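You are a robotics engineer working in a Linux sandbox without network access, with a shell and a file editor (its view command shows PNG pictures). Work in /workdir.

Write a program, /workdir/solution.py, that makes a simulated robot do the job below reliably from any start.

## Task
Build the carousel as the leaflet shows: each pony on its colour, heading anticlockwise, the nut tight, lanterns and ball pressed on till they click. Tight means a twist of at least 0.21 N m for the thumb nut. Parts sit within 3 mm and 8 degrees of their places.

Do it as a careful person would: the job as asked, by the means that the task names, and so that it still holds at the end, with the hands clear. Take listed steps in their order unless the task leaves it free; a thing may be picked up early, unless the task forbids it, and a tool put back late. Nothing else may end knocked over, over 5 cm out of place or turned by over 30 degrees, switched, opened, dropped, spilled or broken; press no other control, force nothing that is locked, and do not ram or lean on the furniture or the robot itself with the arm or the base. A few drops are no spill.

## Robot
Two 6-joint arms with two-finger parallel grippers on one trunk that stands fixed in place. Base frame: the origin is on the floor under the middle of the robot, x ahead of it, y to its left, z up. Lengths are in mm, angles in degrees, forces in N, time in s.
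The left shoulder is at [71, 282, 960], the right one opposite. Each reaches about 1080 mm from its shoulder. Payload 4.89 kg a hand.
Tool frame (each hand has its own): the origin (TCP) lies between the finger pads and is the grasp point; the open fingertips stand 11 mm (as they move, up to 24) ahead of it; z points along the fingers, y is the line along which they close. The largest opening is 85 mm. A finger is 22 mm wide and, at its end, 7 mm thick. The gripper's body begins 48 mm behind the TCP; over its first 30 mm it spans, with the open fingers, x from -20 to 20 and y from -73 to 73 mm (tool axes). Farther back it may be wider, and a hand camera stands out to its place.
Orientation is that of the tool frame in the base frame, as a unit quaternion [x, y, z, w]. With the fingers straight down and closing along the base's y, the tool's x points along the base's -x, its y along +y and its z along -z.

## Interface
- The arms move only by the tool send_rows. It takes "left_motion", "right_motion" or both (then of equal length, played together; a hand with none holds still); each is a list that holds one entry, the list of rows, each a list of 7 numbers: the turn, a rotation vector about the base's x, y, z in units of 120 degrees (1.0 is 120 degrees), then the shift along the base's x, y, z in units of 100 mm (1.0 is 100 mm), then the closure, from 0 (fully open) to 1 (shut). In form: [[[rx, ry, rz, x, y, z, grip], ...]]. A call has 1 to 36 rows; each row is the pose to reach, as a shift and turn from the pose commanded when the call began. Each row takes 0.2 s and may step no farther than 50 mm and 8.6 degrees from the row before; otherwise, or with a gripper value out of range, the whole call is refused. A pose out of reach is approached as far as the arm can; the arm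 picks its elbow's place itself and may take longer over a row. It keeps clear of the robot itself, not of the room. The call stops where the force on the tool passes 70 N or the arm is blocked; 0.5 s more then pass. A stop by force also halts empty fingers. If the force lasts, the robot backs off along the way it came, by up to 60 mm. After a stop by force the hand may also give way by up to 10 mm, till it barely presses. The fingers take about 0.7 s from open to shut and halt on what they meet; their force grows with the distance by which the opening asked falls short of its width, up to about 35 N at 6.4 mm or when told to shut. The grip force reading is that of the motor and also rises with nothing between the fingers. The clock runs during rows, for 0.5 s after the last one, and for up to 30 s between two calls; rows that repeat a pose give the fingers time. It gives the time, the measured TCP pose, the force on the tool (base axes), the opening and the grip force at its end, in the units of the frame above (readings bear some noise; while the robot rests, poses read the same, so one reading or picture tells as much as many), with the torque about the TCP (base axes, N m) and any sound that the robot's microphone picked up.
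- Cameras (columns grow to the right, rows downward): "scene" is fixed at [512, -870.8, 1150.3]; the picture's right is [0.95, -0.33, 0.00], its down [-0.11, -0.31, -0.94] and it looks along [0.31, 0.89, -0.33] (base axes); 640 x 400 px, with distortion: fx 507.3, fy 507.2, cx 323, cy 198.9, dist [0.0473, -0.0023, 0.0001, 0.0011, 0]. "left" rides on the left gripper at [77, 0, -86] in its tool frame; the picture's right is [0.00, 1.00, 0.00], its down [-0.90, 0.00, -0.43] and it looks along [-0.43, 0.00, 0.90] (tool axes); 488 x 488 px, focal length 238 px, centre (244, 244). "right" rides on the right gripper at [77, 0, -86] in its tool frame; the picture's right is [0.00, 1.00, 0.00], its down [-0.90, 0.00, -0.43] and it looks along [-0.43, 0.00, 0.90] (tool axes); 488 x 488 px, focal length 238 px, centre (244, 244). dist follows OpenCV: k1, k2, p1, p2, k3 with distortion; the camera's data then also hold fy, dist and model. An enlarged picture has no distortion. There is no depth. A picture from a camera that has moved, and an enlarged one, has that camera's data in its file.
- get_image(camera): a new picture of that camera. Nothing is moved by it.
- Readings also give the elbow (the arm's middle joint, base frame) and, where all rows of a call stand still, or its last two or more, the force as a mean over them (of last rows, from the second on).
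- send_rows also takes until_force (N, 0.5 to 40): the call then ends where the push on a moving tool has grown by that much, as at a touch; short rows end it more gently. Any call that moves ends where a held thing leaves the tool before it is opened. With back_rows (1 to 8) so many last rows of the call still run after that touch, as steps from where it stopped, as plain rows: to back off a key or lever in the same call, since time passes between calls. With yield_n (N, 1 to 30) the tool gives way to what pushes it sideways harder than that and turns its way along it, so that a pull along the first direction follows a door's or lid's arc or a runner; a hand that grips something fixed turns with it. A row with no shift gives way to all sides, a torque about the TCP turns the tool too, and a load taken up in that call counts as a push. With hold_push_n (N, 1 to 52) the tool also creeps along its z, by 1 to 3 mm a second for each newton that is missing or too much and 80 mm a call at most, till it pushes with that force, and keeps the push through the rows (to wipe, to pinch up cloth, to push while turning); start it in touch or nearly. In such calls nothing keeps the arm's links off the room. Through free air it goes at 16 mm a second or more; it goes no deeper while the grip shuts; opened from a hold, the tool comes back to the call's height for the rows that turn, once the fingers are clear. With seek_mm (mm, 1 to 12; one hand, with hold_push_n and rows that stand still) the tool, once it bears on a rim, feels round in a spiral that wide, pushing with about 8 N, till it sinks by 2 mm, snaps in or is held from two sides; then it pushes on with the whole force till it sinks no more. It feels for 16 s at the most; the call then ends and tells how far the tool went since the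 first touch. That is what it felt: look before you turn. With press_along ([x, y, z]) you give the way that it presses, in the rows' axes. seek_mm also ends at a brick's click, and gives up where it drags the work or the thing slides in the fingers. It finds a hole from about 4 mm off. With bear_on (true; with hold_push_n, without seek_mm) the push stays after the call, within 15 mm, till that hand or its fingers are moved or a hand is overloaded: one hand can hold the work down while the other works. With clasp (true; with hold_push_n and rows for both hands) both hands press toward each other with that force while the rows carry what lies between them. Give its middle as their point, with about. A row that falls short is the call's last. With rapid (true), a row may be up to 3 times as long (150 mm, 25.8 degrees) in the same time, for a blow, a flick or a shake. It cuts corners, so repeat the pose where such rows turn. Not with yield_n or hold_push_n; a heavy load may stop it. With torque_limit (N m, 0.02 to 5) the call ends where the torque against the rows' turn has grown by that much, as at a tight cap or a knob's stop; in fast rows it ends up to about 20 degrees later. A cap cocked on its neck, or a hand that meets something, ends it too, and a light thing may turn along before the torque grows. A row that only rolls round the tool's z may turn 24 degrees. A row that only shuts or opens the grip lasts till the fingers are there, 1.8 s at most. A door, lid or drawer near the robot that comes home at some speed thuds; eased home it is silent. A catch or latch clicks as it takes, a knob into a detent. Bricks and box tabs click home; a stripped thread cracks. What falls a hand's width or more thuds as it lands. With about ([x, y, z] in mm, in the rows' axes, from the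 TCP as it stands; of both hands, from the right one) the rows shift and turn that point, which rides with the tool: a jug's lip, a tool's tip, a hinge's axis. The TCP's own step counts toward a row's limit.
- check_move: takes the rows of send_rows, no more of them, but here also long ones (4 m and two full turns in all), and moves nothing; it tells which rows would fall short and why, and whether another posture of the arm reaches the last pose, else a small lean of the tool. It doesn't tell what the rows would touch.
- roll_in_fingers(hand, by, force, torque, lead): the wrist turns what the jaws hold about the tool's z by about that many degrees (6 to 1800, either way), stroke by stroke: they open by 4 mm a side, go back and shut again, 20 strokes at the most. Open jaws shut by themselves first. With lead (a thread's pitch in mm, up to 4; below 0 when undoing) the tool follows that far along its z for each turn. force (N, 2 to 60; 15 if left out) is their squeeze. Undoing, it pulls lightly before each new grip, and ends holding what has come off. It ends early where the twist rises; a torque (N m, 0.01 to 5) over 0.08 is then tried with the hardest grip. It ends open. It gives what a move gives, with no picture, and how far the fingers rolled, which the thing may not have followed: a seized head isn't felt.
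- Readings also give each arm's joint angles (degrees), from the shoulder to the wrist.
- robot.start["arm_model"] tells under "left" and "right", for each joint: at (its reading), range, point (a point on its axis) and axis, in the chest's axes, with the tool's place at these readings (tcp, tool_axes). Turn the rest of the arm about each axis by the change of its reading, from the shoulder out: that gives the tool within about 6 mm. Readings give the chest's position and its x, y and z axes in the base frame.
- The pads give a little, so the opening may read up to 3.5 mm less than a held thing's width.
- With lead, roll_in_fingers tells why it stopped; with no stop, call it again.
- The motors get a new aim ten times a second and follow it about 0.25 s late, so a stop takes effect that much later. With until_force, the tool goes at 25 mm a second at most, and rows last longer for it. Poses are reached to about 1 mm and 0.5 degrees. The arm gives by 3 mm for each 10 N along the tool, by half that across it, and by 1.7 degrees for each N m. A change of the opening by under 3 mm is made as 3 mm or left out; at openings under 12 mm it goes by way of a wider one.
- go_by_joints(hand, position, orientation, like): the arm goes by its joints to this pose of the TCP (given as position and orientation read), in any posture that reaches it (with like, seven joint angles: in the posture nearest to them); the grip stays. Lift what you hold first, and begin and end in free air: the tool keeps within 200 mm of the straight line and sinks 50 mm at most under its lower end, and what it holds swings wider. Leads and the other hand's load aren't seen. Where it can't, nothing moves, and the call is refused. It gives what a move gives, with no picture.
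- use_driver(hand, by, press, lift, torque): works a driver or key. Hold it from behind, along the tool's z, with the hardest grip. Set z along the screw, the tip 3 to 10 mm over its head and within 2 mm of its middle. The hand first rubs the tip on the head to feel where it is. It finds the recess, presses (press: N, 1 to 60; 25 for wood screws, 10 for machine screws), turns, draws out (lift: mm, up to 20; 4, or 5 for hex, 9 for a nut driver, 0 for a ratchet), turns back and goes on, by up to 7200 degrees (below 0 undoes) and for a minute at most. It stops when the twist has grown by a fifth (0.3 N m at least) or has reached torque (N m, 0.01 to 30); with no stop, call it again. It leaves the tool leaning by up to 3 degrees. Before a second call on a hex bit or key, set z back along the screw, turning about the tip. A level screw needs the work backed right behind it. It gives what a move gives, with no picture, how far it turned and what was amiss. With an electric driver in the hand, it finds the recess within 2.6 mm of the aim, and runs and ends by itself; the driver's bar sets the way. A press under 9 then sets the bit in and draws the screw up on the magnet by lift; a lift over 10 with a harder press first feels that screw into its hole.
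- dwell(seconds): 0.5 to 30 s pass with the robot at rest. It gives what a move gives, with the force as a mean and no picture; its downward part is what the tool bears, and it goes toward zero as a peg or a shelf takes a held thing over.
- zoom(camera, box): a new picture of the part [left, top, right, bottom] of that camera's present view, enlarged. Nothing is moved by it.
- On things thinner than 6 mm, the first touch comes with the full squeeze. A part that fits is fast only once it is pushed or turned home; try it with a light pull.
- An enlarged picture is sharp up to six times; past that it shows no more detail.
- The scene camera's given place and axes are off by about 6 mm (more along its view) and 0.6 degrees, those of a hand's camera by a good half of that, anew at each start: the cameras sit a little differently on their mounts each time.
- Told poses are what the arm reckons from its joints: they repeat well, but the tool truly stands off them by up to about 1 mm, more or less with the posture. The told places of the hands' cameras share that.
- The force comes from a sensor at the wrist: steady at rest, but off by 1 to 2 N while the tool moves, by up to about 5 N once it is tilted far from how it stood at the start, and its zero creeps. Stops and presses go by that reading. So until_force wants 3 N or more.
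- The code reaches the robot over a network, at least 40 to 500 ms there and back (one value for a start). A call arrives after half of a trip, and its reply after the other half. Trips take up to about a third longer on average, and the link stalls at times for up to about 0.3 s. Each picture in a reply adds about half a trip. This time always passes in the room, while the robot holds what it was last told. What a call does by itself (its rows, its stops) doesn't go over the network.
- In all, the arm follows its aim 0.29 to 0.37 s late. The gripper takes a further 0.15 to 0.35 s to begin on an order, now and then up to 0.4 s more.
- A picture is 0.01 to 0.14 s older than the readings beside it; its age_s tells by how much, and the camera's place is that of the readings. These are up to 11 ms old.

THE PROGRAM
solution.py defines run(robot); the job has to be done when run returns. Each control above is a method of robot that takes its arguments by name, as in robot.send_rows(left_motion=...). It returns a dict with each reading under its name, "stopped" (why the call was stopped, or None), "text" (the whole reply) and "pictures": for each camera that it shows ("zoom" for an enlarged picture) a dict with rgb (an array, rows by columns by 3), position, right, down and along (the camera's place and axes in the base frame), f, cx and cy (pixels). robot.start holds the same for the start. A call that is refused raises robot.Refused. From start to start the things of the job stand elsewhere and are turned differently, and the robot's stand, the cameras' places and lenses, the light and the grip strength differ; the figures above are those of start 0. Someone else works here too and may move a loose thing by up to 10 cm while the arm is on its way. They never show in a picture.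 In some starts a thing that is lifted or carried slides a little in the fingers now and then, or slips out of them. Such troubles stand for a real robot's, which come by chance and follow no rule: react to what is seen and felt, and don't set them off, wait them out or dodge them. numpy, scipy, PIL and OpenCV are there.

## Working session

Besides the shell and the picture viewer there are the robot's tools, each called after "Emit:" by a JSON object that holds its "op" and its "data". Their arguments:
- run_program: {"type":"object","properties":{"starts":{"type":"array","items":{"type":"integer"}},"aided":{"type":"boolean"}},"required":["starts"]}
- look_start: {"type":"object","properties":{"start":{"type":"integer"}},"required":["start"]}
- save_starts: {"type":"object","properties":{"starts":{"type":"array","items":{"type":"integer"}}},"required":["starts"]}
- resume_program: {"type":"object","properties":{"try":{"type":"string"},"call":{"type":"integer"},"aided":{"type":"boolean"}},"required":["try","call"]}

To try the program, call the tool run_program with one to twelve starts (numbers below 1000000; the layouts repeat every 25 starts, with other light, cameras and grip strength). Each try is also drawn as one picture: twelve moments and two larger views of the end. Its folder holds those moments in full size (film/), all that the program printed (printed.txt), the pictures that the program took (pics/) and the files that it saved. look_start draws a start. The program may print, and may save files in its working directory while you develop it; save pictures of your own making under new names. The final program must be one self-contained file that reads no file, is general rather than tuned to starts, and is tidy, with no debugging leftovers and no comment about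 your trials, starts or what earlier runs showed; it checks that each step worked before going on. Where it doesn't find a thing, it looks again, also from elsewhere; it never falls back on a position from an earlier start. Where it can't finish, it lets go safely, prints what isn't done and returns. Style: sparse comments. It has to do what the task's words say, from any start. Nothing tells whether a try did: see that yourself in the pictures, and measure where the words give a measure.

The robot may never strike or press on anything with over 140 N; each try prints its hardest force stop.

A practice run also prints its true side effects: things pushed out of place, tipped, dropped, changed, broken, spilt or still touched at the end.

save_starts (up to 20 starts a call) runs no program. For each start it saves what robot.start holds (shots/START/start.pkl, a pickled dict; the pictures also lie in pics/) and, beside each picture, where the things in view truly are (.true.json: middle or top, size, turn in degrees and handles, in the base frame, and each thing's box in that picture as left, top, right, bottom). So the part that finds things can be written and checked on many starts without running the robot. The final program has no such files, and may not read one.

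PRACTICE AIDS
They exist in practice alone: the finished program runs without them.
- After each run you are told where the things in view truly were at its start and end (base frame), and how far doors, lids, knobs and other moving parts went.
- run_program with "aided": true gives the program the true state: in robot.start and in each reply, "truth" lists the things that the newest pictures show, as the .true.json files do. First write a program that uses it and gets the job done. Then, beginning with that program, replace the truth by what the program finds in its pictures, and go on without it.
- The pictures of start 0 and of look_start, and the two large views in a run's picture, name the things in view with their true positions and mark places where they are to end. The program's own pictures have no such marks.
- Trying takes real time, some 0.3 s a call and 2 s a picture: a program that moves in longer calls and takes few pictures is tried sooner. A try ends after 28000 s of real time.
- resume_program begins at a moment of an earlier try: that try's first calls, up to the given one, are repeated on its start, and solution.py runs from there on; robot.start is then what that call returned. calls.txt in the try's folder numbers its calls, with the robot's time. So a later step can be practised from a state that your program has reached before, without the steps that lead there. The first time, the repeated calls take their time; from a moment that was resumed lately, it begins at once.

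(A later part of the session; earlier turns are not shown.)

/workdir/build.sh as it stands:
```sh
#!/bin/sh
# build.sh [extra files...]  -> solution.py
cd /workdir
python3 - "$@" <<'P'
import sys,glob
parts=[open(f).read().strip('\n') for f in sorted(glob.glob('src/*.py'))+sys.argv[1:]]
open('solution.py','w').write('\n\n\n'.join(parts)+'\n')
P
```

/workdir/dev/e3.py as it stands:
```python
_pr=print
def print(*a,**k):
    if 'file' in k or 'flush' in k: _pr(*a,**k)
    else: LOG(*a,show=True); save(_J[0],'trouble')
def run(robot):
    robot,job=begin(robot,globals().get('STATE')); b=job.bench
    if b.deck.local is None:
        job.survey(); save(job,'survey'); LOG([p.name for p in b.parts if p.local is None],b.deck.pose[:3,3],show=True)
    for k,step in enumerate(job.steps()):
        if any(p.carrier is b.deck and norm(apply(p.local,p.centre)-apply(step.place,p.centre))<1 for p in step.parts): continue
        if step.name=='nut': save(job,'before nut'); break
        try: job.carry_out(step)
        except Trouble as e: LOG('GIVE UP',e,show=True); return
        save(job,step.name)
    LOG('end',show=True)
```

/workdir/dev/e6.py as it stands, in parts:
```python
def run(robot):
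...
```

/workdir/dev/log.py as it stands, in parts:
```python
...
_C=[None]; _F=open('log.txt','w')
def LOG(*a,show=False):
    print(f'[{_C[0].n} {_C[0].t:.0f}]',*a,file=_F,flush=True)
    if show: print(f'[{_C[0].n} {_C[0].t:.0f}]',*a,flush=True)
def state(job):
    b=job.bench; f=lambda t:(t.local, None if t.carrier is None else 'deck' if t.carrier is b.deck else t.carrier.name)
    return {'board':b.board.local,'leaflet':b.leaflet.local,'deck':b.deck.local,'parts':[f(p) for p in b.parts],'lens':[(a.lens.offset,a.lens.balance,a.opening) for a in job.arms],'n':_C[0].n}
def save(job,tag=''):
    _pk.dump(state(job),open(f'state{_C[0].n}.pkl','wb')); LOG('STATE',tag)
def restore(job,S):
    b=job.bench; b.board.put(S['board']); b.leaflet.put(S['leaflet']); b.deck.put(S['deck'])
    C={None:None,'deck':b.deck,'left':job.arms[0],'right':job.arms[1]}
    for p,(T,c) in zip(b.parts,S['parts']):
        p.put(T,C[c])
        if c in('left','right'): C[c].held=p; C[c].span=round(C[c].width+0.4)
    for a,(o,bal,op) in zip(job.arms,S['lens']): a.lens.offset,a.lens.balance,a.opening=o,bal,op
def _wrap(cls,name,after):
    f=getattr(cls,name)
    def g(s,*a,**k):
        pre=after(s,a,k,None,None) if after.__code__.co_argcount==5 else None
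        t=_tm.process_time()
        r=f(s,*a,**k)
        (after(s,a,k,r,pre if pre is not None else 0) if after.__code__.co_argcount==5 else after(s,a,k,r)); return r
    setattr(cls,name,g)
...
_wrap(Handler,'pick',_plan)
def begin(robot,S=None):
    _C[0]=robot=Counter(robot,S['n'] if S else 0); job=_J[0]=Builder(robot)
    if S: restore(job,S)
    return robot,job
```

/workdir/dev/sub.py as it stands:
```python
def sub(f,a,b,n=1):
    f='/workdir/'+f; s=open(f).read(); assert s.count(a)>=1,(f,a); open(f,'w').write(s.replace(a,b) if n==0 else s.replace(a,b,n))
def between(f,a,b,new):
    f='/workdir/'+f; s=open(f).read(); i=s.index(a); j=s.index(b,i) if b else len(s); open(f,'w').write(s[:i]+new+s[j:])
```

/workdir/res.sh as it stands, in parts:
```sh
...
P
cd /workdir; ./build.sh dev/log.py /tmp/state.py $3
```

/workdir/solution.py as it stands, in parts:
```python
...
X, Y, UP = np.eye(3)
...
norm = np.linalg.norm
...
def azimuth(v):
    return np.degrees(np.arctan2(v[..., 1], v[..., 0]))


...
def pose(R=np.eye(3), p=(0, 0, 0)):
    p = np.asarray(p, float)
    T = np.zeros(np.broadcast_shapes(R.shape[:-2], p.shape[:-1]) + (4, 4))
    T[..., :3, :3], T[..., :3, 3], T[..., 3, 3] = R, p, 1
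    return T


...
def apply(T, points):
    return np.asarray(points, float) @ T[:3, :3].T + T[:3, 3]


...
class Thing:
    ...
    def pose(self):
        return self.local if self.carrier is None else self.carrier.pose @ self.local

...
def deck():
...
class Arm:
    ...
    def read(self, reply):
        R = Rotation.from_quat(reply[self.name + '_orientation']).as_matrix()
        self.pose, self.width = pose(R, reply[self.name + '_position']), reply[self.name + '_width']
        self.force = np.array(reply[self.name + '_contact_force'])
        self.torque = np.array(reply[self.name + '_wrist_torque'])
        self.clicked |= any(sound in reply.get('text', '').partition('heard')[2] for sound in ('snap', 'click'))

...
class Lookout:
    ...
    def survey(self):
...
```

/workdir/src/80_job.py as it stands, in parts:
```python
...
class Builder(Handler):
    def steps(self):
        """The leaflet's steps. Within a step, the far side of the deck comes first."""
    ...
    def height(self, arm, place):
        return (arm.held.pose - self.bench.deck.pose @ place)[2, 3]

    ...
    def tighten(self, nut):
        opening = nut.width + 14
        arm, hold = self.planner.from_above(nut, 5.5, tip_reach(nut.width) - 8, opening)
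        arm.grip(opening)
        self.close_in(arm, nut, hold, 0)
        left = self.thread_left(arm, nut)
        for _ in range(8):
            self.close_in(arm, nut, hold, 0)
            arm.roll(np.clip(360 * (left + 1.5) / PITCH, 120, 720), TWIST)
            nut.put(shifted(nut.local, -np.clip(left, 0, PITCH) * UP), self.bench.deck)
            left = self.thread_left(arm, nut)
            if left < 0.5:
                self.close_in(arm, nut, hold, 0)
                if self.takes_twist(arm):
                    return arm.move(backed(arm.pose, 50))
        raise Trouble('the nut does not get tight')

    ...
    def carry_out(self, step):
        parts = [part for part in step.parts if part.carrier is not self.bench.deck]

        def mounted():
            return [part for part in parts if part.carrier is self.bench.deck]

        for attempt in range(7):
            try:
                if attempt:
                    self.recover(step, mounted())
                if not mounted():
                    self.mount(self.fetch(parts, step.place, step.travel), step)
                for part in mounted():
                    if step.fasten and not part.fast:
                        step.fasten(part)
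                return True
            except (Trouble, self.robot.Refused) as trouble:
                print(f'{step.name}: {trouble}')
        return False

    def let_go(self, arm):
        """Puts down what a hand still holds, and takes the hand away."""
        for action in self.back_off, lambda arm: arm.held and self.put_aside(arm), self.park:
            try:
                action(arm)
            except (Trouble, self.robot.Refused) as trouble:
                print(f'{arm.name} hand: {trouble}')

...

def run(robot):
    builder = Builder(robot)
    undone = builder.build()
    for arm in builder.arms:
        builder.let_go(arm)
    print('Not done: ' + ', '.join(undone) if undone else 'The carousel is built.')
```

```bash
cd /workdir
cat /tmp/bash_jobs.1000/3793468d46df/rc /tmp/bash_jobs.1000/3793468d46df/stderr; cat /tmp/s1.txt /tmp/s2.txt /tmp/p1.txt /tmp/p2.txt
```

```text
0
100 50s board [-2. -1.] leaf [175.  15.] -0 | MISSING [] nut 2
104 50s board [-1. -0.] leaf [174. -10.] 4 | MISSING [] nut 48
106 48s board [-1. -1.] leaf [199.   3.] -3 | MISSING [] nut 1
109 48s board [-1. -1.] leaf [185.  31.] 1 | MISSING [] nut 0
105 52s board [-1. -1.] leaf [191.  41.] -1 | MISSING [] nut 24
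107 56s board [-0.  0.] leaf [167.  -6.] -3 | MISSING [] nut 1
110 45s board [-1.  0.] leaf [171.  13.] -3 | MISSING [] nut 0
113 52s board [-1. -0.] leaf [203. -12.] -3 | MISSING [] nut 1
116 58s board [-0.  0.] leaf [199.   3.] 2 | MISSING [] nut 1
119 48s board [-1.  0.] leaf [178. -37.] -4 | MISSING [] !white drum [-1.  0.  4.] tilt 0/0 nut 3
122 47s board [-0. -1.] leaf [191.  -4.] -3 | MISSING [] !purple drum [ 0. -0.  4.] tilt 22/21 nut 20
124 47s board [-1.  1.] leaf [198. -10.] 4 | MISSING [] nut 2
100 deck [859. -11.]:  te:r3.3b-42 wh:l3.3b-42 pu:r3.3b-42 or:r3.3b-42 la:l2.3b42 la:r1.9b63 la:l2.3b63 la:l2.2b49 la[la 2.1 24/16]:r2.3b-63(22s) la[la 2.4 30/16]:r2.5b14 gr[gr 3.0 26/12]:r3.0b-42 or:l3.4b-21 ye:l2.9b-35 pu:l3.4b-7 bl:l3.4b-14 pi:l3.4b0 ca:r3.3b-14 co:r2.4b-42 nu:l2.9b-42 ba:r3.0b77 71s
104 deck [860. -10.]:  te:r3.1b63 wh:l3.3b-42 pu:r3.3b-42 or:r3.3b-42 la:r2.3b-56 la:l2.3b-56 la:l2.3b-56 la:l2.3b-56 la:l2.1b-42 la[la 2.5 30/16]:l2.5b14 gr[gr 3.0 26/12]:r3.0b-42 ye:l2.9b-35 or:l3.4b-21 bl:l3.4b-14 pu:l3.4b-7 pi:l3.4b0 ca:r3.3b-14 co:r2.3b42 nu:r2.9b-28 ba[ba 2.4 36/22]:r3.0b-70 53s
106 deck [809. -61.]:  te:r3.3b-42 wh:r3.3b-42 pu:r3.3b-42 or:l3.3b-42 la:l2.3b-35 la:r2.0b42 la:l2.4b-28 la[la 2.4 30/16]:r2.5b14 la[la 2.5 30/16]:r2.5b14 la[la 2.5 30/16]:l3.1b0(18s) gr[gr 3.3 26/12]:r3.3b-7 or:l3.4b-14 ye:r3.3b-28 pu:l3.4b0 bl:l3.4b-14 pi:l3.4b0 ca:r3.3b-7 co:r2.5b0 nu:r3.0b-7 ba:r2.8b63 83s
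109 deck [766. -26.]:  te:r3.3b-42 wh:r3.3b-42 pu:r3.3b-42 or:r3.3b-42 la:l3.1b-7 la:r2.4b-28 la:l2.4b-28 la:r2.3b-63 la:r2.3b-56 la[la 2.3 30/16]:r2.3b56 ye:r3.4b0 gr:l3.4b0 bl:r3.4b-7 or:r3.4b0 pi:l3.5b0 pu:l3.5b0 ca:r3.2b-42 co:r2.4b0 nu:r2.9b0 ba:r3.1b0 74s
105 deck [810. -60.]:  te:r3.3b-42 wh:l3.3b-42 pu:r3.3b-42 or:r3.3b-42 la:r2.3b-56 la:l2.3b-56 la[la 2.3 30/16]:l2.3b-56 la[la 2.5 30/16]:l3.1b0(16s) la:l2.4b-63 la[bl 3.4 26/12][la 2.5 48/34]:r2.5b14 gr[gr 3.3 26/12]:r3.3b-7 ye:r3.3b-28 or:l3.4b-14 bl:r3.5b0 pu:l3.4b0 pi:l3.4b0 ca:r3.3b-7 co:r2.5b0 nu:r3.0b42 ba:r3.1b-70 85s
107 deck [818. 136.]:  te:l3.0b63 wh:r3.3b-42 pu:r3.3b-42 or:r3.3b-42 la:l2.3b49 la:l2.3b-56 la:l2.3b-56 la:l2.3b-56 la[la 2.5 48/34]:l2.5b14 la[pu 3.4 26/12][la 2.3 30/16]:r2.3b-63(21s) gr:l3.2b0 ye:l3.3b0 or:l3.4b0 bl:l3.4b0 pu:l3.4b0 pi:l3.4b-7 ca:r3.2b-42 co:l2.5b0 nu:l3.1b0 ba:l2.5b-70 79s
110 deck [809.  39.]:  te:l3.3b-42 wh:r3.3b-42 pu:r3.3b-42 or:r3.3b-42 la:l2.3b-28 la:l2.3b49 la:l2.3b-56 la[la 2.4 48/34]:r2.5b14 la[la 2.2 30/16]:r2.3b-63(24s) la[bl 3.4 26/12][la 2.5 48/34]:l2.5b14 gr:l2.9b42 or:l3.4b0 ye:l3.3b-7 pu:l3.4b0 bl:r3.5b0 pi:l3.4b0 ca:r3.3b-14 co:l2.4b-42 nu:l3.0b-42 ba:r3.2b-70 86s
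113 deck [811. -61.]:  te:r3.3b-42 wh:r3.3b-42 pu:r3.3b-42 or:r3.3b-42 la:r2.3b42 la:l2.3b-56 la:l2.3b-56 la:l2.3b-56 la[la 2.3 30/16]:r2.5b14 la[or 3.4 26/12][la 2.4 30/16]:r2.5b14 gr[gr 3.3 26/12]:r3.3b-7 ye:r3.3b-28 or:l3.4b14 bl:l3.4b-14 pu:l3.4b0 pi:l3.4b0 ca:r3.3b-7 co:r2.5b0 nu:r3.0b7 ba:r3.2b-70 74s
116 deck [810. -60.]:  te:r3.3b-42 wh:r3.3b-42 pu:r3.3b-42 or:l3.3b-42 la:l2.4b-56 la[la 2.5 30/16]:r2.5b14 la:l2.4b-28 la:l2.3b-56 la[la 2.3 30/16]:r2.5b14 la[la 2.3 30/16]:r2.3b-63 gr[gr 3.3 26/12]:r3.3b-7 or:l3.4b-14 ye:r3.3b-28 pu:l3.4b0 bl:l3.4b-14 pi:l3.4b0 ca:r3.3b-7 co:r2.5b0 nu:r3.0b-7 ba:r3.2b-63 73s
119 deck [873. -13.]:  te:l3.3b-42 wh:r3.3b-42 pu:l3.3b-42 or:r3.3b-42 la:r2.4b49 la:l2.4b-35 la:l2.3b-56 la:l2.3b-35 la[la 2.5 30/16]:r2.5b14 la[la 2.5 30/16]:l2.5b14 gr[gr 3.0 26/12]:r3.0b-42 ye:l2.8b-42 or:l3.4b-21 bl:l3.4b-21 pu:l3.4b-7 pi:l3.4b-7 ca:r3.2b-42 co:r2.4b-42 nu:r3.0b-42 ba:r3.2b-70 55s
122 deck [860. -10.]:  te:r3.3b-42 wh:l3.3b-42 pu:l3.3b-42 or:r3.3b-42 la:l2.3b-56 la:r2.3b-56 la:l2.3b-28 la:r2.2b42 la[la 2.4 30/16]:l2.5b14 la[pu 3.3 26/12][la 2.4 30/16]:r2.5b14 gr[gr 3.0 26/12]:r3.0b-42 or:l3.4b-21 ye:l2.9b-35 pu:r3.4b-14 bl:l3.4b-14 pi:l3.4b0 ca:r3.3b-14 co:r2.3b-42 nu:r3.0b21 ba:r3.1b-70 63s
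124 deck [743. -22.]:  te:r3.3b-42 wh:l3.3b-42 pu:r3.3b-42 or:r3.3b-42 la:l2.5b-28 la:l2.3b-42 la:l2.3b-63 la[la 2.5 30/16]:r2.5b14 la:l2.4b-70 la[la 2.5 30/16]:l2.5b14 gr:l3.2b0 or:l3.4b0 ye:l3.3b-7 pu:l3.4b0 bl:l3.4b0 pi:l3.4b0 ca:r3.3b-7 co:r2.3b42 nu:r3.0b0 ba:r3.1b-70 72s
```

```bash
cd /workdir && df -h . | tail -1; du -sh runs; python3 - <<'P'
exec(open('/workdir/dev/sub.py').read())
sub('src/80_job.py',"""                        step.fasten(part)
""","""                        step.fasten(part)
                        part.fast = True
""")
sub('dev/log.py',"'n':_C[0].n}","'n':_C[0].n,'fast':[p.fast for p in b.parts]}")
sub('dev/log.py',"    for a,(o,bal,op) in zip(job.arms","    for p,f in zip(b.parts,S.get('fast',[p.name=='lantern' and p.carrier is b.deck for p in b.parts])): p.fast=f\n    for a,(o,bal,op) in zip(job.arms")
sub('dev/log.py',"def begin(","""_wrap(Arm,'twist',lambda s,a,k,r: LOG(f' twist {r:.3f}'))
_wrap(Arm,'roll',lambda s,a,k,r: LOG(f' roll {a} f {s.force}'))
_wrap(Builder,'thread_left',lambda s,a,k,r: LOG(f' thread_left {r:.2f} deck {s.bench.deck.pose[:2,3]} {azimuth(s.bench.deck.pose[:3,0]):.1f}'))
_wrap(Builder,'release',lambda s,a,k,r: LOG(f' released'))
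def _ins(s,a,k,r): LOG(f' INSERT {a[0].held.name} h {s.height(a[0],a[1]):.1f} click {a[0].clicked}')
for _n in ('lower','slot_in','press_on'): _wrap(Builder,_n,_ins)
def begin(""")
open('/workdir/dev/e3.py','w').write('''def run(robot):
    robot,job=begin(robot,globals().get('STATE')); b=job.bench
    if b.deck.local is None:
        job.survey(); save(job,'survey'); LOG([p.name for p in b.parts if p.local is None],b.deck.pose[:3,3],show=True)
    for k,step in enumerate(job.steps()):
        if any(p.carrier is b.deck and norm(apply(p.local,p.centre)-apply(step.place,p.centre))<10 for p in step.parts): continue
        if not job.carry_out(step):
            LOG('GIVE UP',step.name,show=True)
            if not globals().get('GO_ON'): break
        save(job,step.name)
    for arm in job.arms: job.let_go(arm)
    LOG('end',sum(p.fast for p in b.parts),show=True)
''')
P
./build.sh dev/log.py dev/e3.py; python3 -c "
import ast;ast.parse(open('/workdir/solution.py').read())"; python3 -m pyflakes solution.py 2>&1 | head; rm -f pics/* 2>/dev/null; ls runs | head -40
```

```text
/dev/vda        252G  3.4G   78G   5% /
2.0G	runs
python3.13: No module named pyflakes
002_start1
004_start1
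005_start1
006_start1
007_start1
008_start1
009_start1
010_start100
010_start104
010_start106
010_start109
011_start105
011_start107
011_start110
011_start113
011_start116
011_start119
011_start122
011_start124
012_start1
013_start1
014_start1
015_start1
016_start1
017_start1
018_start1
018_start104
018_start106
018_start109
019_start102
019_start103
019_start104
019_start108
019_start110
020_start110
021_start110
022_start110
023_start110
024_start110
```

```bash
cd /workdir && sed -i 's/if left < 0.5:/if left < 1.5:/' src/80_job.py && ./build.sh dev/log.py dev/e3.py
```

```text
(no output)
```

Emit:
{"op": "run_program", "data": {"starts": [111,112,114,115,117,118,120,121,123,125,129,144]}}

```text
start 111: the program ran to its end; ended at 1800 s after 868 calls; force stops 0; side effects: none; picture: runs/025_start111/film.png
truly, at the start (base frame, mm): carousel deck middle [810.0, -10.0, 861.0], turned -90.0 degrees; pink pony middle [830.0, 280.0, 803.0], turned -90.0 degrees; blue pony middle [895.0, 375.0, 803.0], turned -90.0 degrees; yellow pony middle [830.0, 185.0, 803.0], turned -90.0 degrees; green pony middle [895.0, 185.0, 803.0], turned -90.0 degrees; orange pony middle [830.0, 375.0, 803.0], turned -90.0 degrees; purple pony middle [895.0, 280.0, 803.0], turned -90.0 degrees; teal column drum middle [952.0, -112.0, 760.0], turned 177.0 degrees; white column drum middle [624.0, 54.0, 760.0], turned -40.0 degrees; purple column drum middle [813.0, -159.0, 765.0], turned -133.0 degrees; orange column drum middle [952.0, -181.0, 760.0], turned 85.0 degrees; striped canopy middle [879.0, -406.0, 774.0], turned 44.0 degrees; canopy collar middle [663.0, -266.0, 756.0], turned -112.0 degrees; toy lantern middle [704.0, 308.0, 759.0], turned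 34.0 degrees; toy lantern middle [708.0, 384.0, 759.0], turned 65.0 degrees; toy lantern middle [825.0, 132.0, 759.0], turned -57.0 degrees
truly, at the end (base frame, mm): carousel deck middle [809.0, -10.0, 861.0], turned -90.0 degrees; pink pony middle [743.0, -9.0, 829.0], turned -90.0 degrees; blue pony middle [776.0, -67.0, 829.0], turned -30.0 degrees; yellow pony middle [842.0, -67.0, 829.0], turned 30.0 degrees; green pony middle [876.0, -10.0, 829.0], turned 90.0 degrees; orange pony middle [843.0, 47.0, 829.0], turned 151.0 degrees; purple pony middle [777.0, 48.0, 829.0], turned -150.0 degrees; teal column drum middle [810.0, -10.0, 791.0], turned -165.0 degrees; white column drum middle [809.0, -9.0, 819.0], turned -44.0 degrees; purple column drum middle [809.0, -9.0, 847.0], turned -130.0 degrees; striped canopy middle [809.0, -9.0, 912.0], turned 58.0 degrees; canopy collar middle [809.0, -9.0, 940.0], turned -96.0 degrees; toy lantern middle [888.0, 36.0, 794.0], turned 117.0 degrees; toy lantern middle [888.0, -55.0, 794.0], turned -87.0 degrees; toy lantern middle [730.0, -55.0, 794.0], turned -97.0 degrees; toy lantern middle [809.0, -101.0, 794.0], turned -57.0 degrees
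[67 129] [] [808.8 -11.6 777. ]
purple drum: the right arm fell short
lantern 2: the lantern does not line up
lantern 2: the lantern is not where it was
purple pony: stopped in row 8 (left hand): the held thing left the tool; the commanded pose is now the measured one
nut: the nut is not in its place
[868 1800] end 8

start 112: the program ran to its end; ended at 1565 s after 616 calls; force stops 0; side effects: none; picture: runs/025_start112/film.png
truly, at the start (base frame, mm): carousel deck middle [810.0, 40.0, 861.0], turned -90.0 degrees; pink pony middle [830.0, 330.0, 803.0], turned -90.0 degrees; blue pony middle [895.0, 425.0, 803.0], turned -90.0 degrees; yellow pony middle [830.0, 235.0, 803.0], turned -90.0 degrees; green pony middle [895.0, 235.0, 803.0], turned -90.0 degrees; orange pony middle [830.0, 425.0, 803.0], turned -90.0 degrees; purple pony middle [895.0, 330.0, 803.0], turned -90.0 degrees; teal column drum middle [879.0, -123.0, 765.0], turned -41.0 degrees; white column drum middle [650.0, -112.0, 765.0], turned -139.0 degrees; purple column drum middle [625.0, -1.0, 760.0], turned 63.0 degrees; orange column drum middle [666.0, 64.0, 765.0], turned 72.0 degrees; striped canopy middle [843.0, -340.0, 774.0], turned 115.0 degrees; canopy collar middle [675.0, -205.0, 756.0], turned -90.0 degrees; toy lantern middle [774.0, 504.0, 748.0], turned -117.0 degrees; toy lantern middle [595.0, 337.0, 748.0], turned -149.0 degrees; toy lantern middle [780.0, 205.0, 759.0], turned -115.0 degrees
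truly, at the end (base frame, mm): carousel deck middle [810.0, 41.0, 861.0], turned -91.0 degrees; pink pony middle [744.0, 42.0, 829.0], turned -91.0 degrees; blue pony middle [776.0, -16.0, 829.0], turned -31.0 degrees; yellow pony middle [842.0, -16.0, 829.0], turned 29.0 degrees; green pony middle [876.0, 40.0, 829.0], turned 89.0 degrees; orange pony middle [844.0, 98.0, 829.0], turned 149.0 degrees; purple pony middle [778.0, 99.0, 829.0], turned -151.0 degrees; teal column drum middle [810.0, 41.0, 791.0], turned -38.0 degrees; white column drum middle [810.0, 42.0, 819.0], turned -125.0 degrees; purple column drum middle [810.0, 42.0, 847.0], turned 59.0 degrees; orange column drum middle [809.0, 41.0, 875.0], turned 79.0 degrees; striped canopy middle [810.0, 41.0, 912.0], turned 145.0 degrees; canopy collar middle [810.0, 41.0, 940.0], turned -157.0 degrees; toy lantern middle [888.0, -5.0, 794.0], turned -137.0 degrees; toy lantern middle [889.0, 86.0, 794.0], turned 59.0 degrees; toy lantern middle [732.0, 88.0, 794.0], turned 72.0 degrees
[67 148] [] [809.5  39.3 777.2]
[616 1565] end 8

start 114: the program ran to its end; ended at 1484 s after 652 calls; force stops 0; side effects: none; picture: runs/025_start114/film.png
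truly, at the start (base frame, mm): carousel deck middle [810.0, -60.0, 861.0], turned -90.0 degrees; pink pony middle [830.0, 230.0, 803.0], turned -90.0 degrees; blue pony middle [895.0, 325.0, 803.0], turned -90.0 degrees; yellow pony middle [830.0, 135.0, 803.0], turned -90.0 degrees; green pony middle [895.0, 135.0, 803.0], turned -90.0 degrees; orange pony middle [830.0, 325.0, 803.0], turned -90.0 degrees; purple pony middle [895.0, 230.0, 803.0], turned -90.0 degrees; teal column drum middle [606.0, -17.0, 754.0], turned -87.0 degrees; white column drum middle [647.0, -153.0, 765.0], turned -150.0 degrees; purple column drum middle [909.0, -205.0, 765.0], turned 43.0 degrees; orange column drum middle [781.0, -206.0, 765.0], turned 61.0 degrees; striped canopy middle [844.0, -444.0, 774.0], turned -83.0 degrees; canopy collar middle [621.0, -397.0, 745.0], turned -172.0 degrees; toy lantern middle [654.0, 292.0, 759.0], turned -82.0 degrees; toy lantern middle [780.0, 252.0, 759.0], turned 161.0 degrees; toy lantern middle [796.0, 118.0, 759.0], turned -24.0 degrees
truly, at the end (base frame, mm): carousel deck middle [809.0, -60.0, 861.0], turned -90.0 degrees; pink pony middle [743.0, -60.0, 829.0], turned -90.0 degrees; blue pony middle [776.0, -117.0, 829.0], turned -30.0 degrees; yellow pony middle [841.0, -117.0, 829.0], turned 30.0 degrees; green pony middle [875.0, -60.0, 829.0], turned 89.0 degrees; orange pony middle [842.0, -3.0, 829.0], turned 150.0 degrees; purple pony middle [776.0, -2.0, 829.0], turned -150.0 degrees; teal column drum middle [809.0, -60.0, 791.0], turned -93.0 degrees; white column drum middle [809.0, -60.0, 819.0], turned -150.0 degrees; purple column drum middle [809.0, -60.0, 847.0], turned 24.0 degrees; orange column drum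 middle [809.0, -60.0, 875.0], turned 57.0 degrees; striped canopy middle [808.0, -60.0, 912.0], turned -60.0 degrees; canopy collar middle [809.0, -59.0, 940.0], turned -156.0 degrees; toy lantern middle [808.0, -151.0, 794.0], turned 161.0 degrees; toy lantern middle [809.0, 31.0, 794.0], turned -149.0 degrees; toy lantern middle [730.0, -14.0, 794.0], turned 46.0 degrees
[67 136] [] [810.  -59.2 777.5]
lantern 5: the lantern is not in the fingers
nut: the nut is not in its place
[652 1484] end 8

start 115: the program ran to its end; ended at 1824 s after 830 calls; force stops 0; side effects: none; picture: runs/025_start115/film.png
truly, at the start (base frame, mm): carousel deck middle [810.0, -10.0, 861.0], turned -90.0 degrees; pink pony middle [830.0, 280.0, 803.0], turned -90.0 degrees; blue pony middle [895.0, 375.0, 803.0], turned -90.0 degrees; yellow pony middle [830.0, 185.0, 803.0], turned -90.0 degrees; green pony middle [895.0, 185.0, 803.0], turned -90.0 degrees; orange pony middle [830.0, 375.0, 803.0], turned -90.0 degrees; purple pony middle [895.0, 280.0, 803.0], turned -90.0 degrees; teal column drum middle [605.0, -160.0, 754.0], turned 73.0 degrees; white column drum middle [649.0, -45.0, 765.0], turned 121.0 degrees; purple column drum middle [919.0, -158.0, 765.0], turned 44.0 degrees; orange column drum middle [822.0, -160.0, 765.0], turned 95.0 degrees; striped canopy middle [846.0, -394.0, 774.0], turned 53.0 degrees; canopy collar middle [664.0, -275.0, 756.0], turned 110.0 degrees; toy lantern middle [605.0, 181.0, 748.0], turned 15.0 degrees; toy lantern middle [729.0, 337.0, 759.0], turned 6.0 degrees; toy lantern middle [741.0, 148.0, 759.0], turned 30.0 degrees
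truly, at the end (base frame, mm): carousel deck middle [810.0, -10.0, 861.0], turned -92.0 degrees; pink pony middle [744.0, -8.0, 829.0], turned -91.0 degrees; blue pony middle [776.0, -66.0, 829.0], turned -32.0 degrees; yellow pony middle [842.0, -68.0, 829.0], turned 28.0 degrees; green pony middle [876.0, -12.0, 829.0], turned 88.0 degrees; orange pony middle [844.0, 46.0, 829.0], turned 149.0 degrees; purple pony middle [779.0, 48.0, 829.0], turned -152.0 degrees; teal column drum middle [810.0, -11.0, 791.0], turned 97.0 degrees; white column drum middle [811.0, -10.0, 819.0], turned 135.0 degrees; purple column drum middle [810.0, -11.0, 847.0], turned 37.0 degrees; orange column drum middle [810.0, -10.0, 875.0], turned 91.0 degrees; striped canopy middle [811.0, -11.0, 912.0], turned 73.0 degrees; canopy collar middle [810.0, -10.0, 940.0], turned 120.0 degrees; toy lantern middle [888.0, -58.0, 794.0], turned -19.0 degrees; toy lantern middle [890.0, 33.0, 794.0], turned 118.0 degrees; toy lantern middle [808.0, -101.0, 794.0], turned 149.0 degrees
[67 135] [] [809.8 -10.7 777.4]
lantern 2: the lantern does not line up
[830 1824] end 8

start 117: the program ran to its end; ended at 594 s after 368 calls; force stops 1, the hardest at 79 N; side effects: car drum white is still touched; car drum purple is still touched; picture: runs/025_start117/film.png
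truly, at the start (base frame, mm): carousel deck middle [810.0, -10.0, 861.0], turned -90.0 degrees; pink pony middle [830.0, 280.0, 803.0], turned -90.0 degrees; blue pony middle [895.0, 375.0, 803.0], turned -90.0 degrees; yellow pony middle [830.0, 185.0, 803.0], turned -90.0 degrees; green pony middle [895.0, 185.0, 803.0], turned -90.0 degrees; orange pony middle [830.0, 375.0, 803.0], turned -90.0 degrees; purple pony middle [895.0, 280.0, 803.0], turned -90.0 degrees; teal column drum middle [667.0, -30.0, 765.0], turned -50.0 degrees; white column drum middle [654.0, -95.0, 765.0], turned -123.0 degrees; purple column drum middle [931.0, -159.0, 765.0], turned -41.0 degrees; orange column drum middle [628.0, 30.0, 760.0], turned 21.0 degrees; striped canopy middle [825.0, -347.0, 774.0], turned 85.0 degrees; canopy collar middle [634.0, -259.0, 752.0], turned 62.0 degrees; toy lantern middle [936.0, 453.0, 748.0], turned 19.0 degrees; toy lantern middle [680.0, 389.0, 759.0], turned 19.0 degrees; toy lantern middle [798.0, 172.0, 759.0], turned -23.0 degrees
truly, at the end (base frame, mm): carousel deck middle [723.0, -369.0, 866.0], turned -35.0 degrees; pink pony middle [830.0, 280.0, 803.0], turned -90.0 degrees; blue pony middle [895.0, 375.0, 803.0], turned -90.0 degrees; yellow pony middle [830.0, 185.0, 803.0], turned -90.0 degrees; green pony middle [895.0, 185.0, 803.0], turned -90.0 degrees; orange pony middle [830.0, 375.0, 803.0], turned -90.0 degrees; purple pony middle [895.0, 280.0, 803.0], turned -90.0 degrees; teal column drum middle [722.0, -365.0, 796.0], turned -2.0 degrees; white column drum middle [725.0, -373.0, 944.0], turned -53.0 degrees; purple column drum middle [726.0, -375.0, 976.0], turned 80.0 degrees; orange column drum middle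 [627.0, 30.0, 760.0], turned 20.0 degrees; striped canopy middle [888.0, -480.0, 771.0], turned 129.0 degrees; canopy collar middle [624.0, -275.0, 745.0], turned 12.0 degrees; toy lantern middle [936.0, 453.0, 748.0], turned 19.0 degrees; toy lantern middle [680.0, 389.0, 759.0], turned 19.0 degrees; toy lantern middle [798.0, 172.0, 759.0], turned -23.0 degrees
[67 128] [] [809.8  -9.6 776.7]
purple drum: the purple drum does not go down
purple drum: the deck was not found
purple drum: the deck was not found
purple drum: the deck was not found
purple drum: the deck was not found
purple drum: the deck was not found
purple drum: the deck was not found
[363 578] GIVE UP purple drum
right hand: stopped in row 17 (right hand): the force on the tool passed its limit at 79 N (the readings are from after the stop); the commanded pose is now the measured one
[368 594] end 0

start 118: the program ran to its end; ended at 2637 s after 1057 calls; force stops 0; side effects: none; picture: runs/025_start118/film.png
truly, at the start (base frame, mm): carousel deck middle [815.0, -56.0, 861.0], turned -90.0 degrees; pink pony middle [835.0, 234.0, 803.0], turned -90.0 degrees; blue pony middle [900.0, 329.0, 803.0], turned -90.0 degrees; yellow pony middle [835.0, 139.0, 803.0], turned -90.0 degrees; green pony middle [900.0, 139.0, 803.0], turned -90.0 degrees; orange pony middle [835.0, 329.0, 803.0], turned -90.0 degrees; purple pony middle [900.0, 234.0, 803.0], turned -90.0 degrees; teal column drum middle [610.0, -151.0, 757.0], turned 81.0 degrees; white column drum middle [646.0, -102.0, 765.0], turned -91.0 degrees; purple column drum middle [706.0, -212.0, 765.0], turned -116.0 degrees; orange column drum middle [630.0, -42.0, 760.0], turned -176.0 degrees; striped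 canopy middle [889.0, -405.0, 774.0], turned 171.0 degrees; canopy collar middle [701.0, -350.0, 756.0], turned -113.0 degrees; toy lantern middle [604.0, 304.0, 748.0], turned 1.0 degrees; toy lantern middle [681.0, 245.0, 759.0], turned -24.0 degrees; toy lantern middle [742.0, 92.0, 759.0], turned 71.0 degrees
truly, at the end (base frame, mm): carousel deck middle [811.0, -50.0, 861.0], turned -96.0 degrees; pink pony middle [745.0, -43.0, 829.0], turned -96.0 degrees; blue pony middle [772.0, -104.0, 829.0], turned -36.0 degrees; yellow pony middle [837.0, -111.0, 829.0], turned 24.0 degrees; green pony middle [876.0, -58.0, 829.0], turned 83.0 degrees; orange pony middle [850.0, 3.0, 829.0], turned 144.0 degrees; purple pony middle [784.0, 10.0, 829.0], turned -156.0 degrees; teal column drum middle [811.0, -50.0, 791.0], turned 0.0 degrees; white column drum middle [811.0, -50.0, 819.0], turned -109.0 degrees; purple column drum middle [811.0, -50.0, 847.0], turned -105.0 degrees; orange column drum middle [811.0, -50.0, 875.0], turned -175.0 degrees; striped canopy middle [811.0, -50.0, 912.0], turned -174.0 degrees; canopy collar middle [811.0, -50.0, 940.0], turned 144.0 degrees; toy lantern middle [894.0, -14.0, 794.0], turned 66.0 degrees; toy lantern middle [737.0, 3.0, 794.0], turned -177.0 degrees; toy lantern middle [884.0, -104.0, 794.0], turned -130.0 degrees
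[67 168] [] [813.7 -56.  777. ]
orange drum: stopped in row 5 (left hand): the held thing left the tool; the commanded pose is now the measured one
collar: stopped in row 10 (right hand): the held thing left the tool; the commanded pose is now the measured one
nut: the nut is not in its place
[1057 2636] end 8

start 120: the program ran to its end; ended at 1561 s after 688 calls; force stops 0; side effects: none; picture: runs/025_start120/film.png
truly, at the start (base frame, mm): carousel deck middle [810.0, 40.0, 861.0], turned -90.0 degrees; pink pony middle [830.0, 330.0, 803.0], turned -90.0 degrees; blue pony middle [895.0, 425.0, 803.0], turned -90.0 degrees; yellow pony middle [830.0, 235.0, 803.0], turned -90.0 degrees; green pony middle [895.0, 235.0, 803.0], turned -90.0 degrees; orange pony middle [830.0, 425.0, 803.0], turned -90.0 degrees; purple pony middle [895.0, 330.0, 803.0], turned -90.0 degrees; teal column drum middle [626.0, 76.0, 760.0], turned -131.0 degrees; white column drum middle [651.0, -68.0, 765.0], turned 98.0 degrees; purple column drum middle [739.0, -101.0, 765.0], turned 114.0 degrees; orange column drum middle [824.0, -109.0, 765.0], turned -46.0 degrees; striped canopy middle [896.0, -288.0, 774.0], turned -178.0 degrees; canopy collar middle [675.0, -205.0, 756.0], turned -90.0 degrees; toy lantern middle [663.0, 454.0, 759.0], turned -79.0 degrees; toy lantern middle [933.0, 490.0, 748.0], turned -137.0 degrees; toy lantern middle [791.0, 201.0, 759.0], turned 31.0 degrees
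truly, at the end (base frame, mm): carousel deck middle [781.0, 43.0, 861.0], turned -93.0 degrees; pink pony middle [715.0, 46.0, 829.0], turned -92.0 degrees; blue pony middle [745.0, -12.0, 829.0], turned -33.0 degrees; yellow pony middle [811.0, -15.0, 829.0], turned 27.0 degrees; green pony middle [847.0, 40.0, 829.0], turned 87.0 degrees; orange pony middle [816.0, 99.0, 829.0], turned 147.0 degrees; purple pony middle [750.0, 102.0, 829.0], turned -153.0 degrees; teal column drum middle [781.0, 43.0, 791.0], turned -161.0 degrees; white column drum middle [781.0, 44.0, 819.0], turned 111.0 degrees; purple column drum middle [780.0, 43.0, 847.0], turned 125.0 degrees; orange column drum middle [781.0, 43.0, 875.0], turned -35.0 degrees; striped canopy middle [781.0, 43.0, 912.0], turned -168.0 degrees; canopy collar middle [781.0, 43.0, 940.0], turned -62.0 degrees; toy lantern middle [861.0, 85.0, 794.0], turned 53.0 degrees; toy lantern middle [777.0, -48.0, 794.0], turned -21.0 degrees; toy lantern middle [785.0, 134.0, 794.0], turned 3.0 degrees
[81 148] [] [779.5  45.  777. ]
[688 1561] end 8

start 121: the program ran to its end; ended at 1446 s after 613 calls; force stops 0; side effects: none; picture: runs/025_start121/film.png
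truly, at the start (base frame, mm): carousel deck middle [810.0, -60.0, 861.0], turned -90.0 degrees; pink pony middle [830.0, 230.0, 803.0], turned -90.0 degrees; blue pony middle [895.0, 325.0, 803.0], turned -90.0 degrees; yellow pony middle [830.0, 135.0, 803.0], turned -90.0 degrees; green pony middle [895.0, 135.0, 803.0], turned -90.0 degrees; orange pony middle [830.0, 325.0, 803.0], turned -90.0 degrees; purple pony middle [895.0, 230.0, 803.0], turned -90.0 degrees; teal column drum middle [647.0, -72.0, 765.0], turned -89.0 degrees; white column drum middle [650.0, -205.0, 765.0], turned -142.0 degrees; purple column drum middle [927.0, -212.0, 765.0], turned -135.0 degrees; orange column drum middle [752.0, -222.0, 765.0], turned -90.0 degrees; striped canopy middle [830.0, -380.0, 774.0], turned -90.0 degrees; canopy collar middle [675.0, -305.0, 756.0], turned -90.0 degrees; toy lantern middle [872.0, 398.0, 748.0], turned -135.0 degrees; toy lantern middle [729.0, 327.0, 759.0], turned 2.0 degrees; toy lantern middle [726.0, 95.0, 759.0], turned 41.0 degrees
truly, at the end (base frame, mm): carousel deck middle [809.0, -59.0, 861.0], turned -91.0 degrees; pink pony middle [743.0, -58.0, 829.0], turned -91.0 degrees; blue pony middle [775.0, -116.0, 829.0], turned -31.0 degrees; yellow pony middle [841.0, -116.0, 829.0], turned 29.0 degrees; green pony middle [875.0, -59.0, 829.0], turned 89.0 degrees; orange pony middle [843.0, -2.0, 829.0], turned 149.0 degrees; purple pony middle [777.0, -1.0, 829.0], turned -150.0 degrees; teal column drum middle [809.0, -59.0, 791.0], turned -95.0 degrees; white column drum middle [809.0, -59.0, 819.0], turned -129.0 degrees; purple column drum middle [809.0, -59.0, 847.0], turned -121.0 degrees; orange column drum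 middle [808.0, -59.0, 875.0], turned -77.0 degrees; striped canopy middle [808.0, -59.0, 912.0], turned -76.0 degrees; canopy collar middle [809.0, -58.0, 940.0], turned -107.0 degrees; toy lantern middle [729.0, -103.0, 794.0], turned -40.0 degrees; toy lantern middle [807.0, -150.0, 794.0], turned -170.0 degrees; toy lantern middle [887.0, -105.0, 794.0], turned -128.0 degrees
[67 141] [] [809.  -60.  776.8]
nut: the nut is not in its place
[613 1446] end 8

start 123: the program ran to its end; ended at 1256 s after 594 calls; force stops 0; side effects: none; picture: runs/025_start123/film.png
truly, at the start (base frame, mm): carousel deck middle [860.0, 40.0, 861.0], turned -90.0 degrees; pink pony middle [880.0, 330.0, 803.0], turned -90.0 degrees; blue pony middle [945.0, 425.0, 803.0], turned -90.0 degrees; yellow pony middle [880.0, 235.0, 803.0], turned -90.0 degrees; green pony middle [945.0, 235.0, 803.0], turned -90.0 degrees; orange pony middle [880.0, 425.0, 803.0], turned -90.0 degrees; purple pony middle [945.0, 330.0, 803.0], turned -90.0 degrees; teal column drum middle [692.0, 8.0, 765.0], turned 173.0 degrees; white column drum middle [666.0, 110.0, 754.0], turned -24.0 degrees; purple column drum middle [1004.0, -11.0, 760.0], turned 82.0 degrees; orange column drum middle [706.0, -66.0, 765.0], turned 121.0 degrees; striped canopy middle [913.0, -324.0, 774.0], turned -168.0 degrees; canopy collar middle [738.0, -200.0, 756.0], turned 89.0 degrees; toy lantern middle [785.0, 483.0, 748.0], turned 16.0 degrees; toy lantern middle [978.0, 485.0, 748.0], turned 1.0 degrees; toy lantern middle [863.0, 184.0, 759.0], turned 86.0 degrees
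truly, at the end (base frame, mm): carousel deck middle [860.0, 39.0, 861.0], turned -90.0 degrees; pink pony middle [880.0, 330.0, 803.0], turned -90.0 degrees; blue pony middle [945.0, 425.0, 803.0], turned -90.0 degrees; yellow pony middle [880.0, 235.0, 803.0], turned -90.0 degrees; green pony middle [945.0, 235.0, 803.0], turned -90.0 degrees; orange pony middle [880.0, 425.0, 803.0], turned -90.0 degrees; purple pony middle [945.0, 330.0, 803.0], turned -90.0 degrees; teal column drum middle [860.0, 40.0, 791.0], turned -180.0 degrees; white column drum middle [860.0, 40.0, 819.0], turned -26.0 degrees; purple column drum middle [860.0, 40.0, 847.0], turned 14.0 degrees; striped canopy middle [913.0, -324.0, 774.0], turned -168.0 degrees; canopy collar middle [738.0, -200.0, 756.0], turned 89.0 degrees; toy lantern middle [785.0, 483.0, 748.0], turned 16.0 degrees; toy lantern middle [978.0, 485.0, 748.0], turned 1.0 degrees; toy lantern middle [860.0, -52.0, 794.0], turned 175.0 degrees; toy lantern middle [939.0, -6.0, 794.0], turned -137.0 degrees
[67 136] [] [859.5  38.8 777. ]
purple drum: stopped in row 1 (right hand): the held thing left the tool; the commanded pose is now the measured one
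lantern 5: the lantern cannot be reached
lantern 5: the lantern cannot be reached
lantern 5: the lantern cannot be reached
lantern 5: the lantern cannot be reached
lantern 5: the lantern cannot be reached
lantern 5: the lantern cannot be reached
lantern 5: the lantern cannot be reached
[593 1225] GIVE UP lantern 5
[594 1256] end 4

start 125: the program ran to its end; ended at 1720 s after 802 calls; force stops 0; side effects: none; picture: runs/025_start125/film.png
truly, at the start (base frame, mm): carousel deck middle [860.0, -10.0, 861.0], turned -90.0 degrees; pink pony middle [880.0, 280.0, 803.0], turned -90.0 degrees; blue pony middle [945.0, 375.0, 803.0], turned -90.0 degrees; yellow pony middle [880.0, 185.0, 803.0], turned -90.0 degrees; green pony middle [945.0, 185.0, 803.0], turned -90.0 degrees; orange pony middle [880.0, 375.0, 803.0], turned -90.0 degrees; purple pony middle [945.0, 280.0, 803.0], turned -90.0 degrees; teal column drum middle [980.0, -151.0, 765.0], turned 165.0 degrees; white column drum middle [666.0, 50.0, 754.0], turned 53.0 degrees; purple column drum middle [804.0, -171.0, 765.0], turned -178.0 degrees; orange column drum middle [740.0, -152.0, 765.0], turned 26.0 degrees; striped canopy middle [942.0, -350.0, 774.0], turned -4.0 degrees; canopy collar middle [746.0, -275.0, 756.0], turned -123.0 degrees; toy lantern middle [764.0, 446.0, 748.0], turned -141.0 degrees; toy lantern middle [914.0, 266.0, 759.0], turned 177.0 degrees; toy lantern middle [796.0, 144.0, 759.0], turned -169.0 degrees
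truly, at the end (base frame, mm): carousel deck middle [855.0, -9.0, 861.0], turned -102.0 degrees; pink pony middle [790.0, 5.0, 829.0], turned -102.0 degrees; blue pony middle [811.0, -58.0, 829.0], turned -42.0 degrees; yellow pony middle [876.0, -72.0, 829.0], turned 18.0 degrees; green pony middle [919.0, -23.0, 829.0], turned 78.0 degrees; orange pony middle [899.0, 40.0, 829.0], turned 139.0 degrees; purple pony middle [834.0, 54.0, 829.0], turned -162.0 degrees; teal column drum middle [855.0, -10.0, 791.0], turned 144.0 degrees; white column drum middle [855.0, -10.0, 819.0], turned 46.0 degrees; purple column drum middle [855.0, -9.0, 847.0], turned 176.0 degrees; orange column drum middle [855.0, -9.0, 875.0], turned 18.0 degrees; striped canopy middle [854.0, -9.0, 912.0], turned -12.0 degrees; canopy collar middle [855.0, -9.0, 940.0], turned -124.0 degrees; toy lantern middle [874.0, 80.0, 794.0], turned 108.0 degrees; toy lantern middle [768.0, -37.0, 794.0], turned -101.0 degrees; toy lantern middle [923.0, -70.0, 794.0], turned -145.0 degrees
[67 130] [] [858.5  -9.8 777.2]
lantern 6: the lantern is not where it was
nut: the deck is not where it was
[802 1720] end 8

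start 129: the program ran to its end; ended at 1747 s after 686 calls; force stops 0; side effects: none; picture: runs/025_start129/film.png
truly, at the start (base frame, mm): carousel deck middle [860.0, -10.0, 861.0], turned -90.0 degrees; pink pony middle [880.0, 280.0, 803.0], turned -90.0 degrees; blue pony middle [945.0, 375.0, 803.0], turned -90.0 degrees; yellow pony middle [880.0, 185.0, 803.0], turned -90.0 degrees; green pony middle [945.0, 185.0, 803.0], turned -90.0 degrees; orange pony middle [880.0, 375.0, 803.0], turned -90.0 degrees; purple pony middle [945.0, 280.0, 803.0], turned -90.0 degrees; teal column drum middle [656.0, 39.0, 757.0], turned 92.0 degrees; white column drum middle [662.0, -70.0, 754.0], turned -117.0 degrees; purple column drum middle [894.0, -159.0, 765.0], turned -49.0 degrees; orange column drum middle [706.0, -135.0, 765.0], turned 61.0 degrees; striped canopy middle [849.0, -400.0, 774.0], turned 87.0 degrees; canopy collar middle [684.0, -260.0, 752.0], turned 90.0 degrees; toy lantern middle [757.0, 221.0, 759.0], turned 22.0 degrees; toy lantern middle [823.0, 342.0, 759.0], turned 55.0 degrees; toy lantern middle [818.0, 148.0, 759.0], turned -5.0 degrees
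truly, at the end (base frame, mm): carousel deck middle [860.0, -11.0, 861.0], turned -91.0 degrees; pink pony middle [794.0, -10.0, 829.0], turned -91.0 degrees; blue pony middle [826.0, -68.0, 829.0], turned -31.0 degrees; yellow pony middle [891.0, -69.0, 829.0], turned 29.0 degrees; green pony middle [926.0, -13.0, 829.0], turned 88.0 degrees; orange pony middle [894.0, 45.0, 829.0], turned 148.0 degrees; purple pony middle [828.0, 47.0, 829.0], turned -151.0 degrees; teal column drum middle [860.0, -11.0, 791.0], turned -102.0 degrees; white column drum middle [860.0, -11.0, 819.0], turned -130.0 degrees; purple column drum middle [860.0, -11.0, 847.0], turned -59.0 degrees; striped canopy middle [860.0, -11.0, 912.0], turned 118.0 degrees; canopy collar middle [860.0, -11.0, 940.0], turned 99.0 degrees; toy lantern middle [938.0, -58.0, 794.0], turned -135.0 degrees; toy lantern middle [780.0, -55.0, 794.0], turned -86.0 degrees; toy lantern middle [862.0, 80.0, 794.0], turned -169.0 degrees; toy lantern middle [782.0, 36.0, 794.0], turned -93.0 degrees
[67 156] [] [860.5 -10.9 777.2]
lantern 6: the lantern cannot be reached
[686 1746] end 8

start 144: the program ran to its end; ended at 1386 s after 751 calls; force stops 0; side effects: car collar is still touched; picture: runs/025_start144/film.png
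truly, at the start (base frame, mm): carousel deck middle [875.0, -14.0, 861.0], turned -89.0 degrees; pink pony middle [890.0, 276.0, 803.0], turned -89.0 degrees; blue pony middle [954.0, 372.0, 803.0], turned -89.0 degrees; yellow pony middle [892.0, 181.0, 803.0], turned -89.0 degrees; green pony middle [957.0, 183.0, 803.0], turned -89.0 degrees; orange pony middle [889.0, 371.0, 803.0], turned -89.0 degrees; purple pony middle [955.0, 278.0, 803.0], turned -89.0 degrees; teal column drum middle [892.0, -176.0, 765.0], turned -89.0 degrees; white column drum middle [655.0, -4.0, 754.0], turned 150.0 degrees; purple column drum middle [794.0, -155.0, 765.0], turned -87.0 degrees; orange column drum middle [733.0, -22.0, 765.0], turned 171.0 degrees; striped canopy middle [883.0, -357.0, 774.0], turned 6.0 degrees; canopy collar middle [744.0, -261.0, 756.0], turned -89.0 degrees; toy lantern middle [848.0, 415.0, 759.0], turned 116.0 degrees; toy lantern middle [779.0, 285.0, 759.0], turned -129.0 degrees; toy lantern middle [819.0, 164.0, 759.0], turned -142.0 degrees
truly, at the end (base frame, mm): carousel deck middle [869.0, -16.0, 861.0], turned -89.0 degrees; pink pony middle [803.0, -17.0, 829.0], turned -89.0 degrees; blue pony middle [837.0, -74.0, 829.0], turned -30.0 degrees; yellow pony middle [903.0, -73.0, 829.0], turned 31.0 degrees; green pony middle [935.0, -16.0, 829.0], turned 90.0 degrees; orange pony middle [902.0, 41.0, 829.0], turned 150.0 degrees; purple pony middle [836.0, 40.0, 829.0], turned -149.0 degrees; teal column drum middle [869.0, -17.0, 791.0], turned -73.0 degrees; white column drum middle [869.0, -17.0, 819.0], turned 135.0 degrees; purple column drum middle [869.0, -17.0, 847.0], turned -79.0 degrees; orange column drum middle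 [869.0, -16.0, 875.0], turned 163.0 degrees; striped canopy middle [869.0, -16.0, 912.0], turned 31.0 degrees; canopy collar middle [780.0, 325.0, 940.0], turned -106.0 degrees; toy lantern middle [791.0, -63.0, 794.0], turned -34.0 degrees; toy lantern middle [869.0, 75.0, 794.0], turned 147.0 degrees; toy lantern middle [949.0, -61.0, 794.0], turned -116.0 degrees
[67 128] [] [876.6 -12.8 777.4]
lantern 5: the lantern is not in its place
canopy: the deck is not where it was
canopy: the deck is not where it was
canopy: the deck is not where it was
collar: the collar does not line up
collar: there is no place for the collar
collar: there is no place for the collar
collar: there is no place for the collar
collar: there is no place for the collar
collar: there is no place for the collar
collar: there is no place for the collar
[748 1376] GIVE UP collar
left hand: there is no place for the collar
[751 1386] end 6
```

```bash
cd /workdir
cp solution.py /workdir/dev/solution_025.py; grep -a -n 'PICK\|INSERT\|STATE\|!!\|drum:' runs/025_start117/log.txt | cut -c1-170 | head -60
```

```text
39:[67 128] STATE survey
51:[76 146] PICK teal drum left merit 3.33 open 50/36  ok True lean -42 tcp [-6.3 -5.6 33.9]
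57:[86 177]  INSERT teal drum h 0.2 click False
63:[90 182] STATE teal drum
73:[98 199] PICK white drum left merit 3.33 open 50/36  ok True lean -42 tcp [-6.   4.1 33.1]
89:[114 232]    !! the left tool went since the first touch: [-0.4, 0.8, -80.1]
92:[116 240]  INSERT white drum h 0.1 click False
97:[119 244] STATE white drum
115:[129 268] PICK purple drum right merit 3.33 open 50/36  ok True lean -42 tcp [-6.9 -0.  33.7]
130:[138 292]    !! the right tool went since the first touch: [0.8, -1.0, -79.8]
136:[143 318]    !! the right tool went since the first touch: [-1.7, 5.7, -1.2]
141:[147 339]    !! the right tool went since the first touch: [-3.6, 6.0, -0.8]
146:[151 360]    !! the right tool went since the first touch: [-2.1, 3.0, -0.7]
152:[156 372]    !! the right tool went since the first touch: [0.4, -0.4, 0.0]
157:[160 393]    !! the right tool went since the first touch: [-3.2, 8.0, -0.6]
162:[164 414]    !! the right tool went since the first touch: [-3.4, 0.7, -0.6]
167:[168 435]    !! the right tool went since the first touch: [-4.5, -4.2, -0.2]
258:[366 588]    !! stops so far: 1, the hardest at 79 N
260:[367 589]    !! stops so far: 1, the hardest at 79 N
262:[368 594]    !! stops so far: 1, the hardest at 79 N
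```

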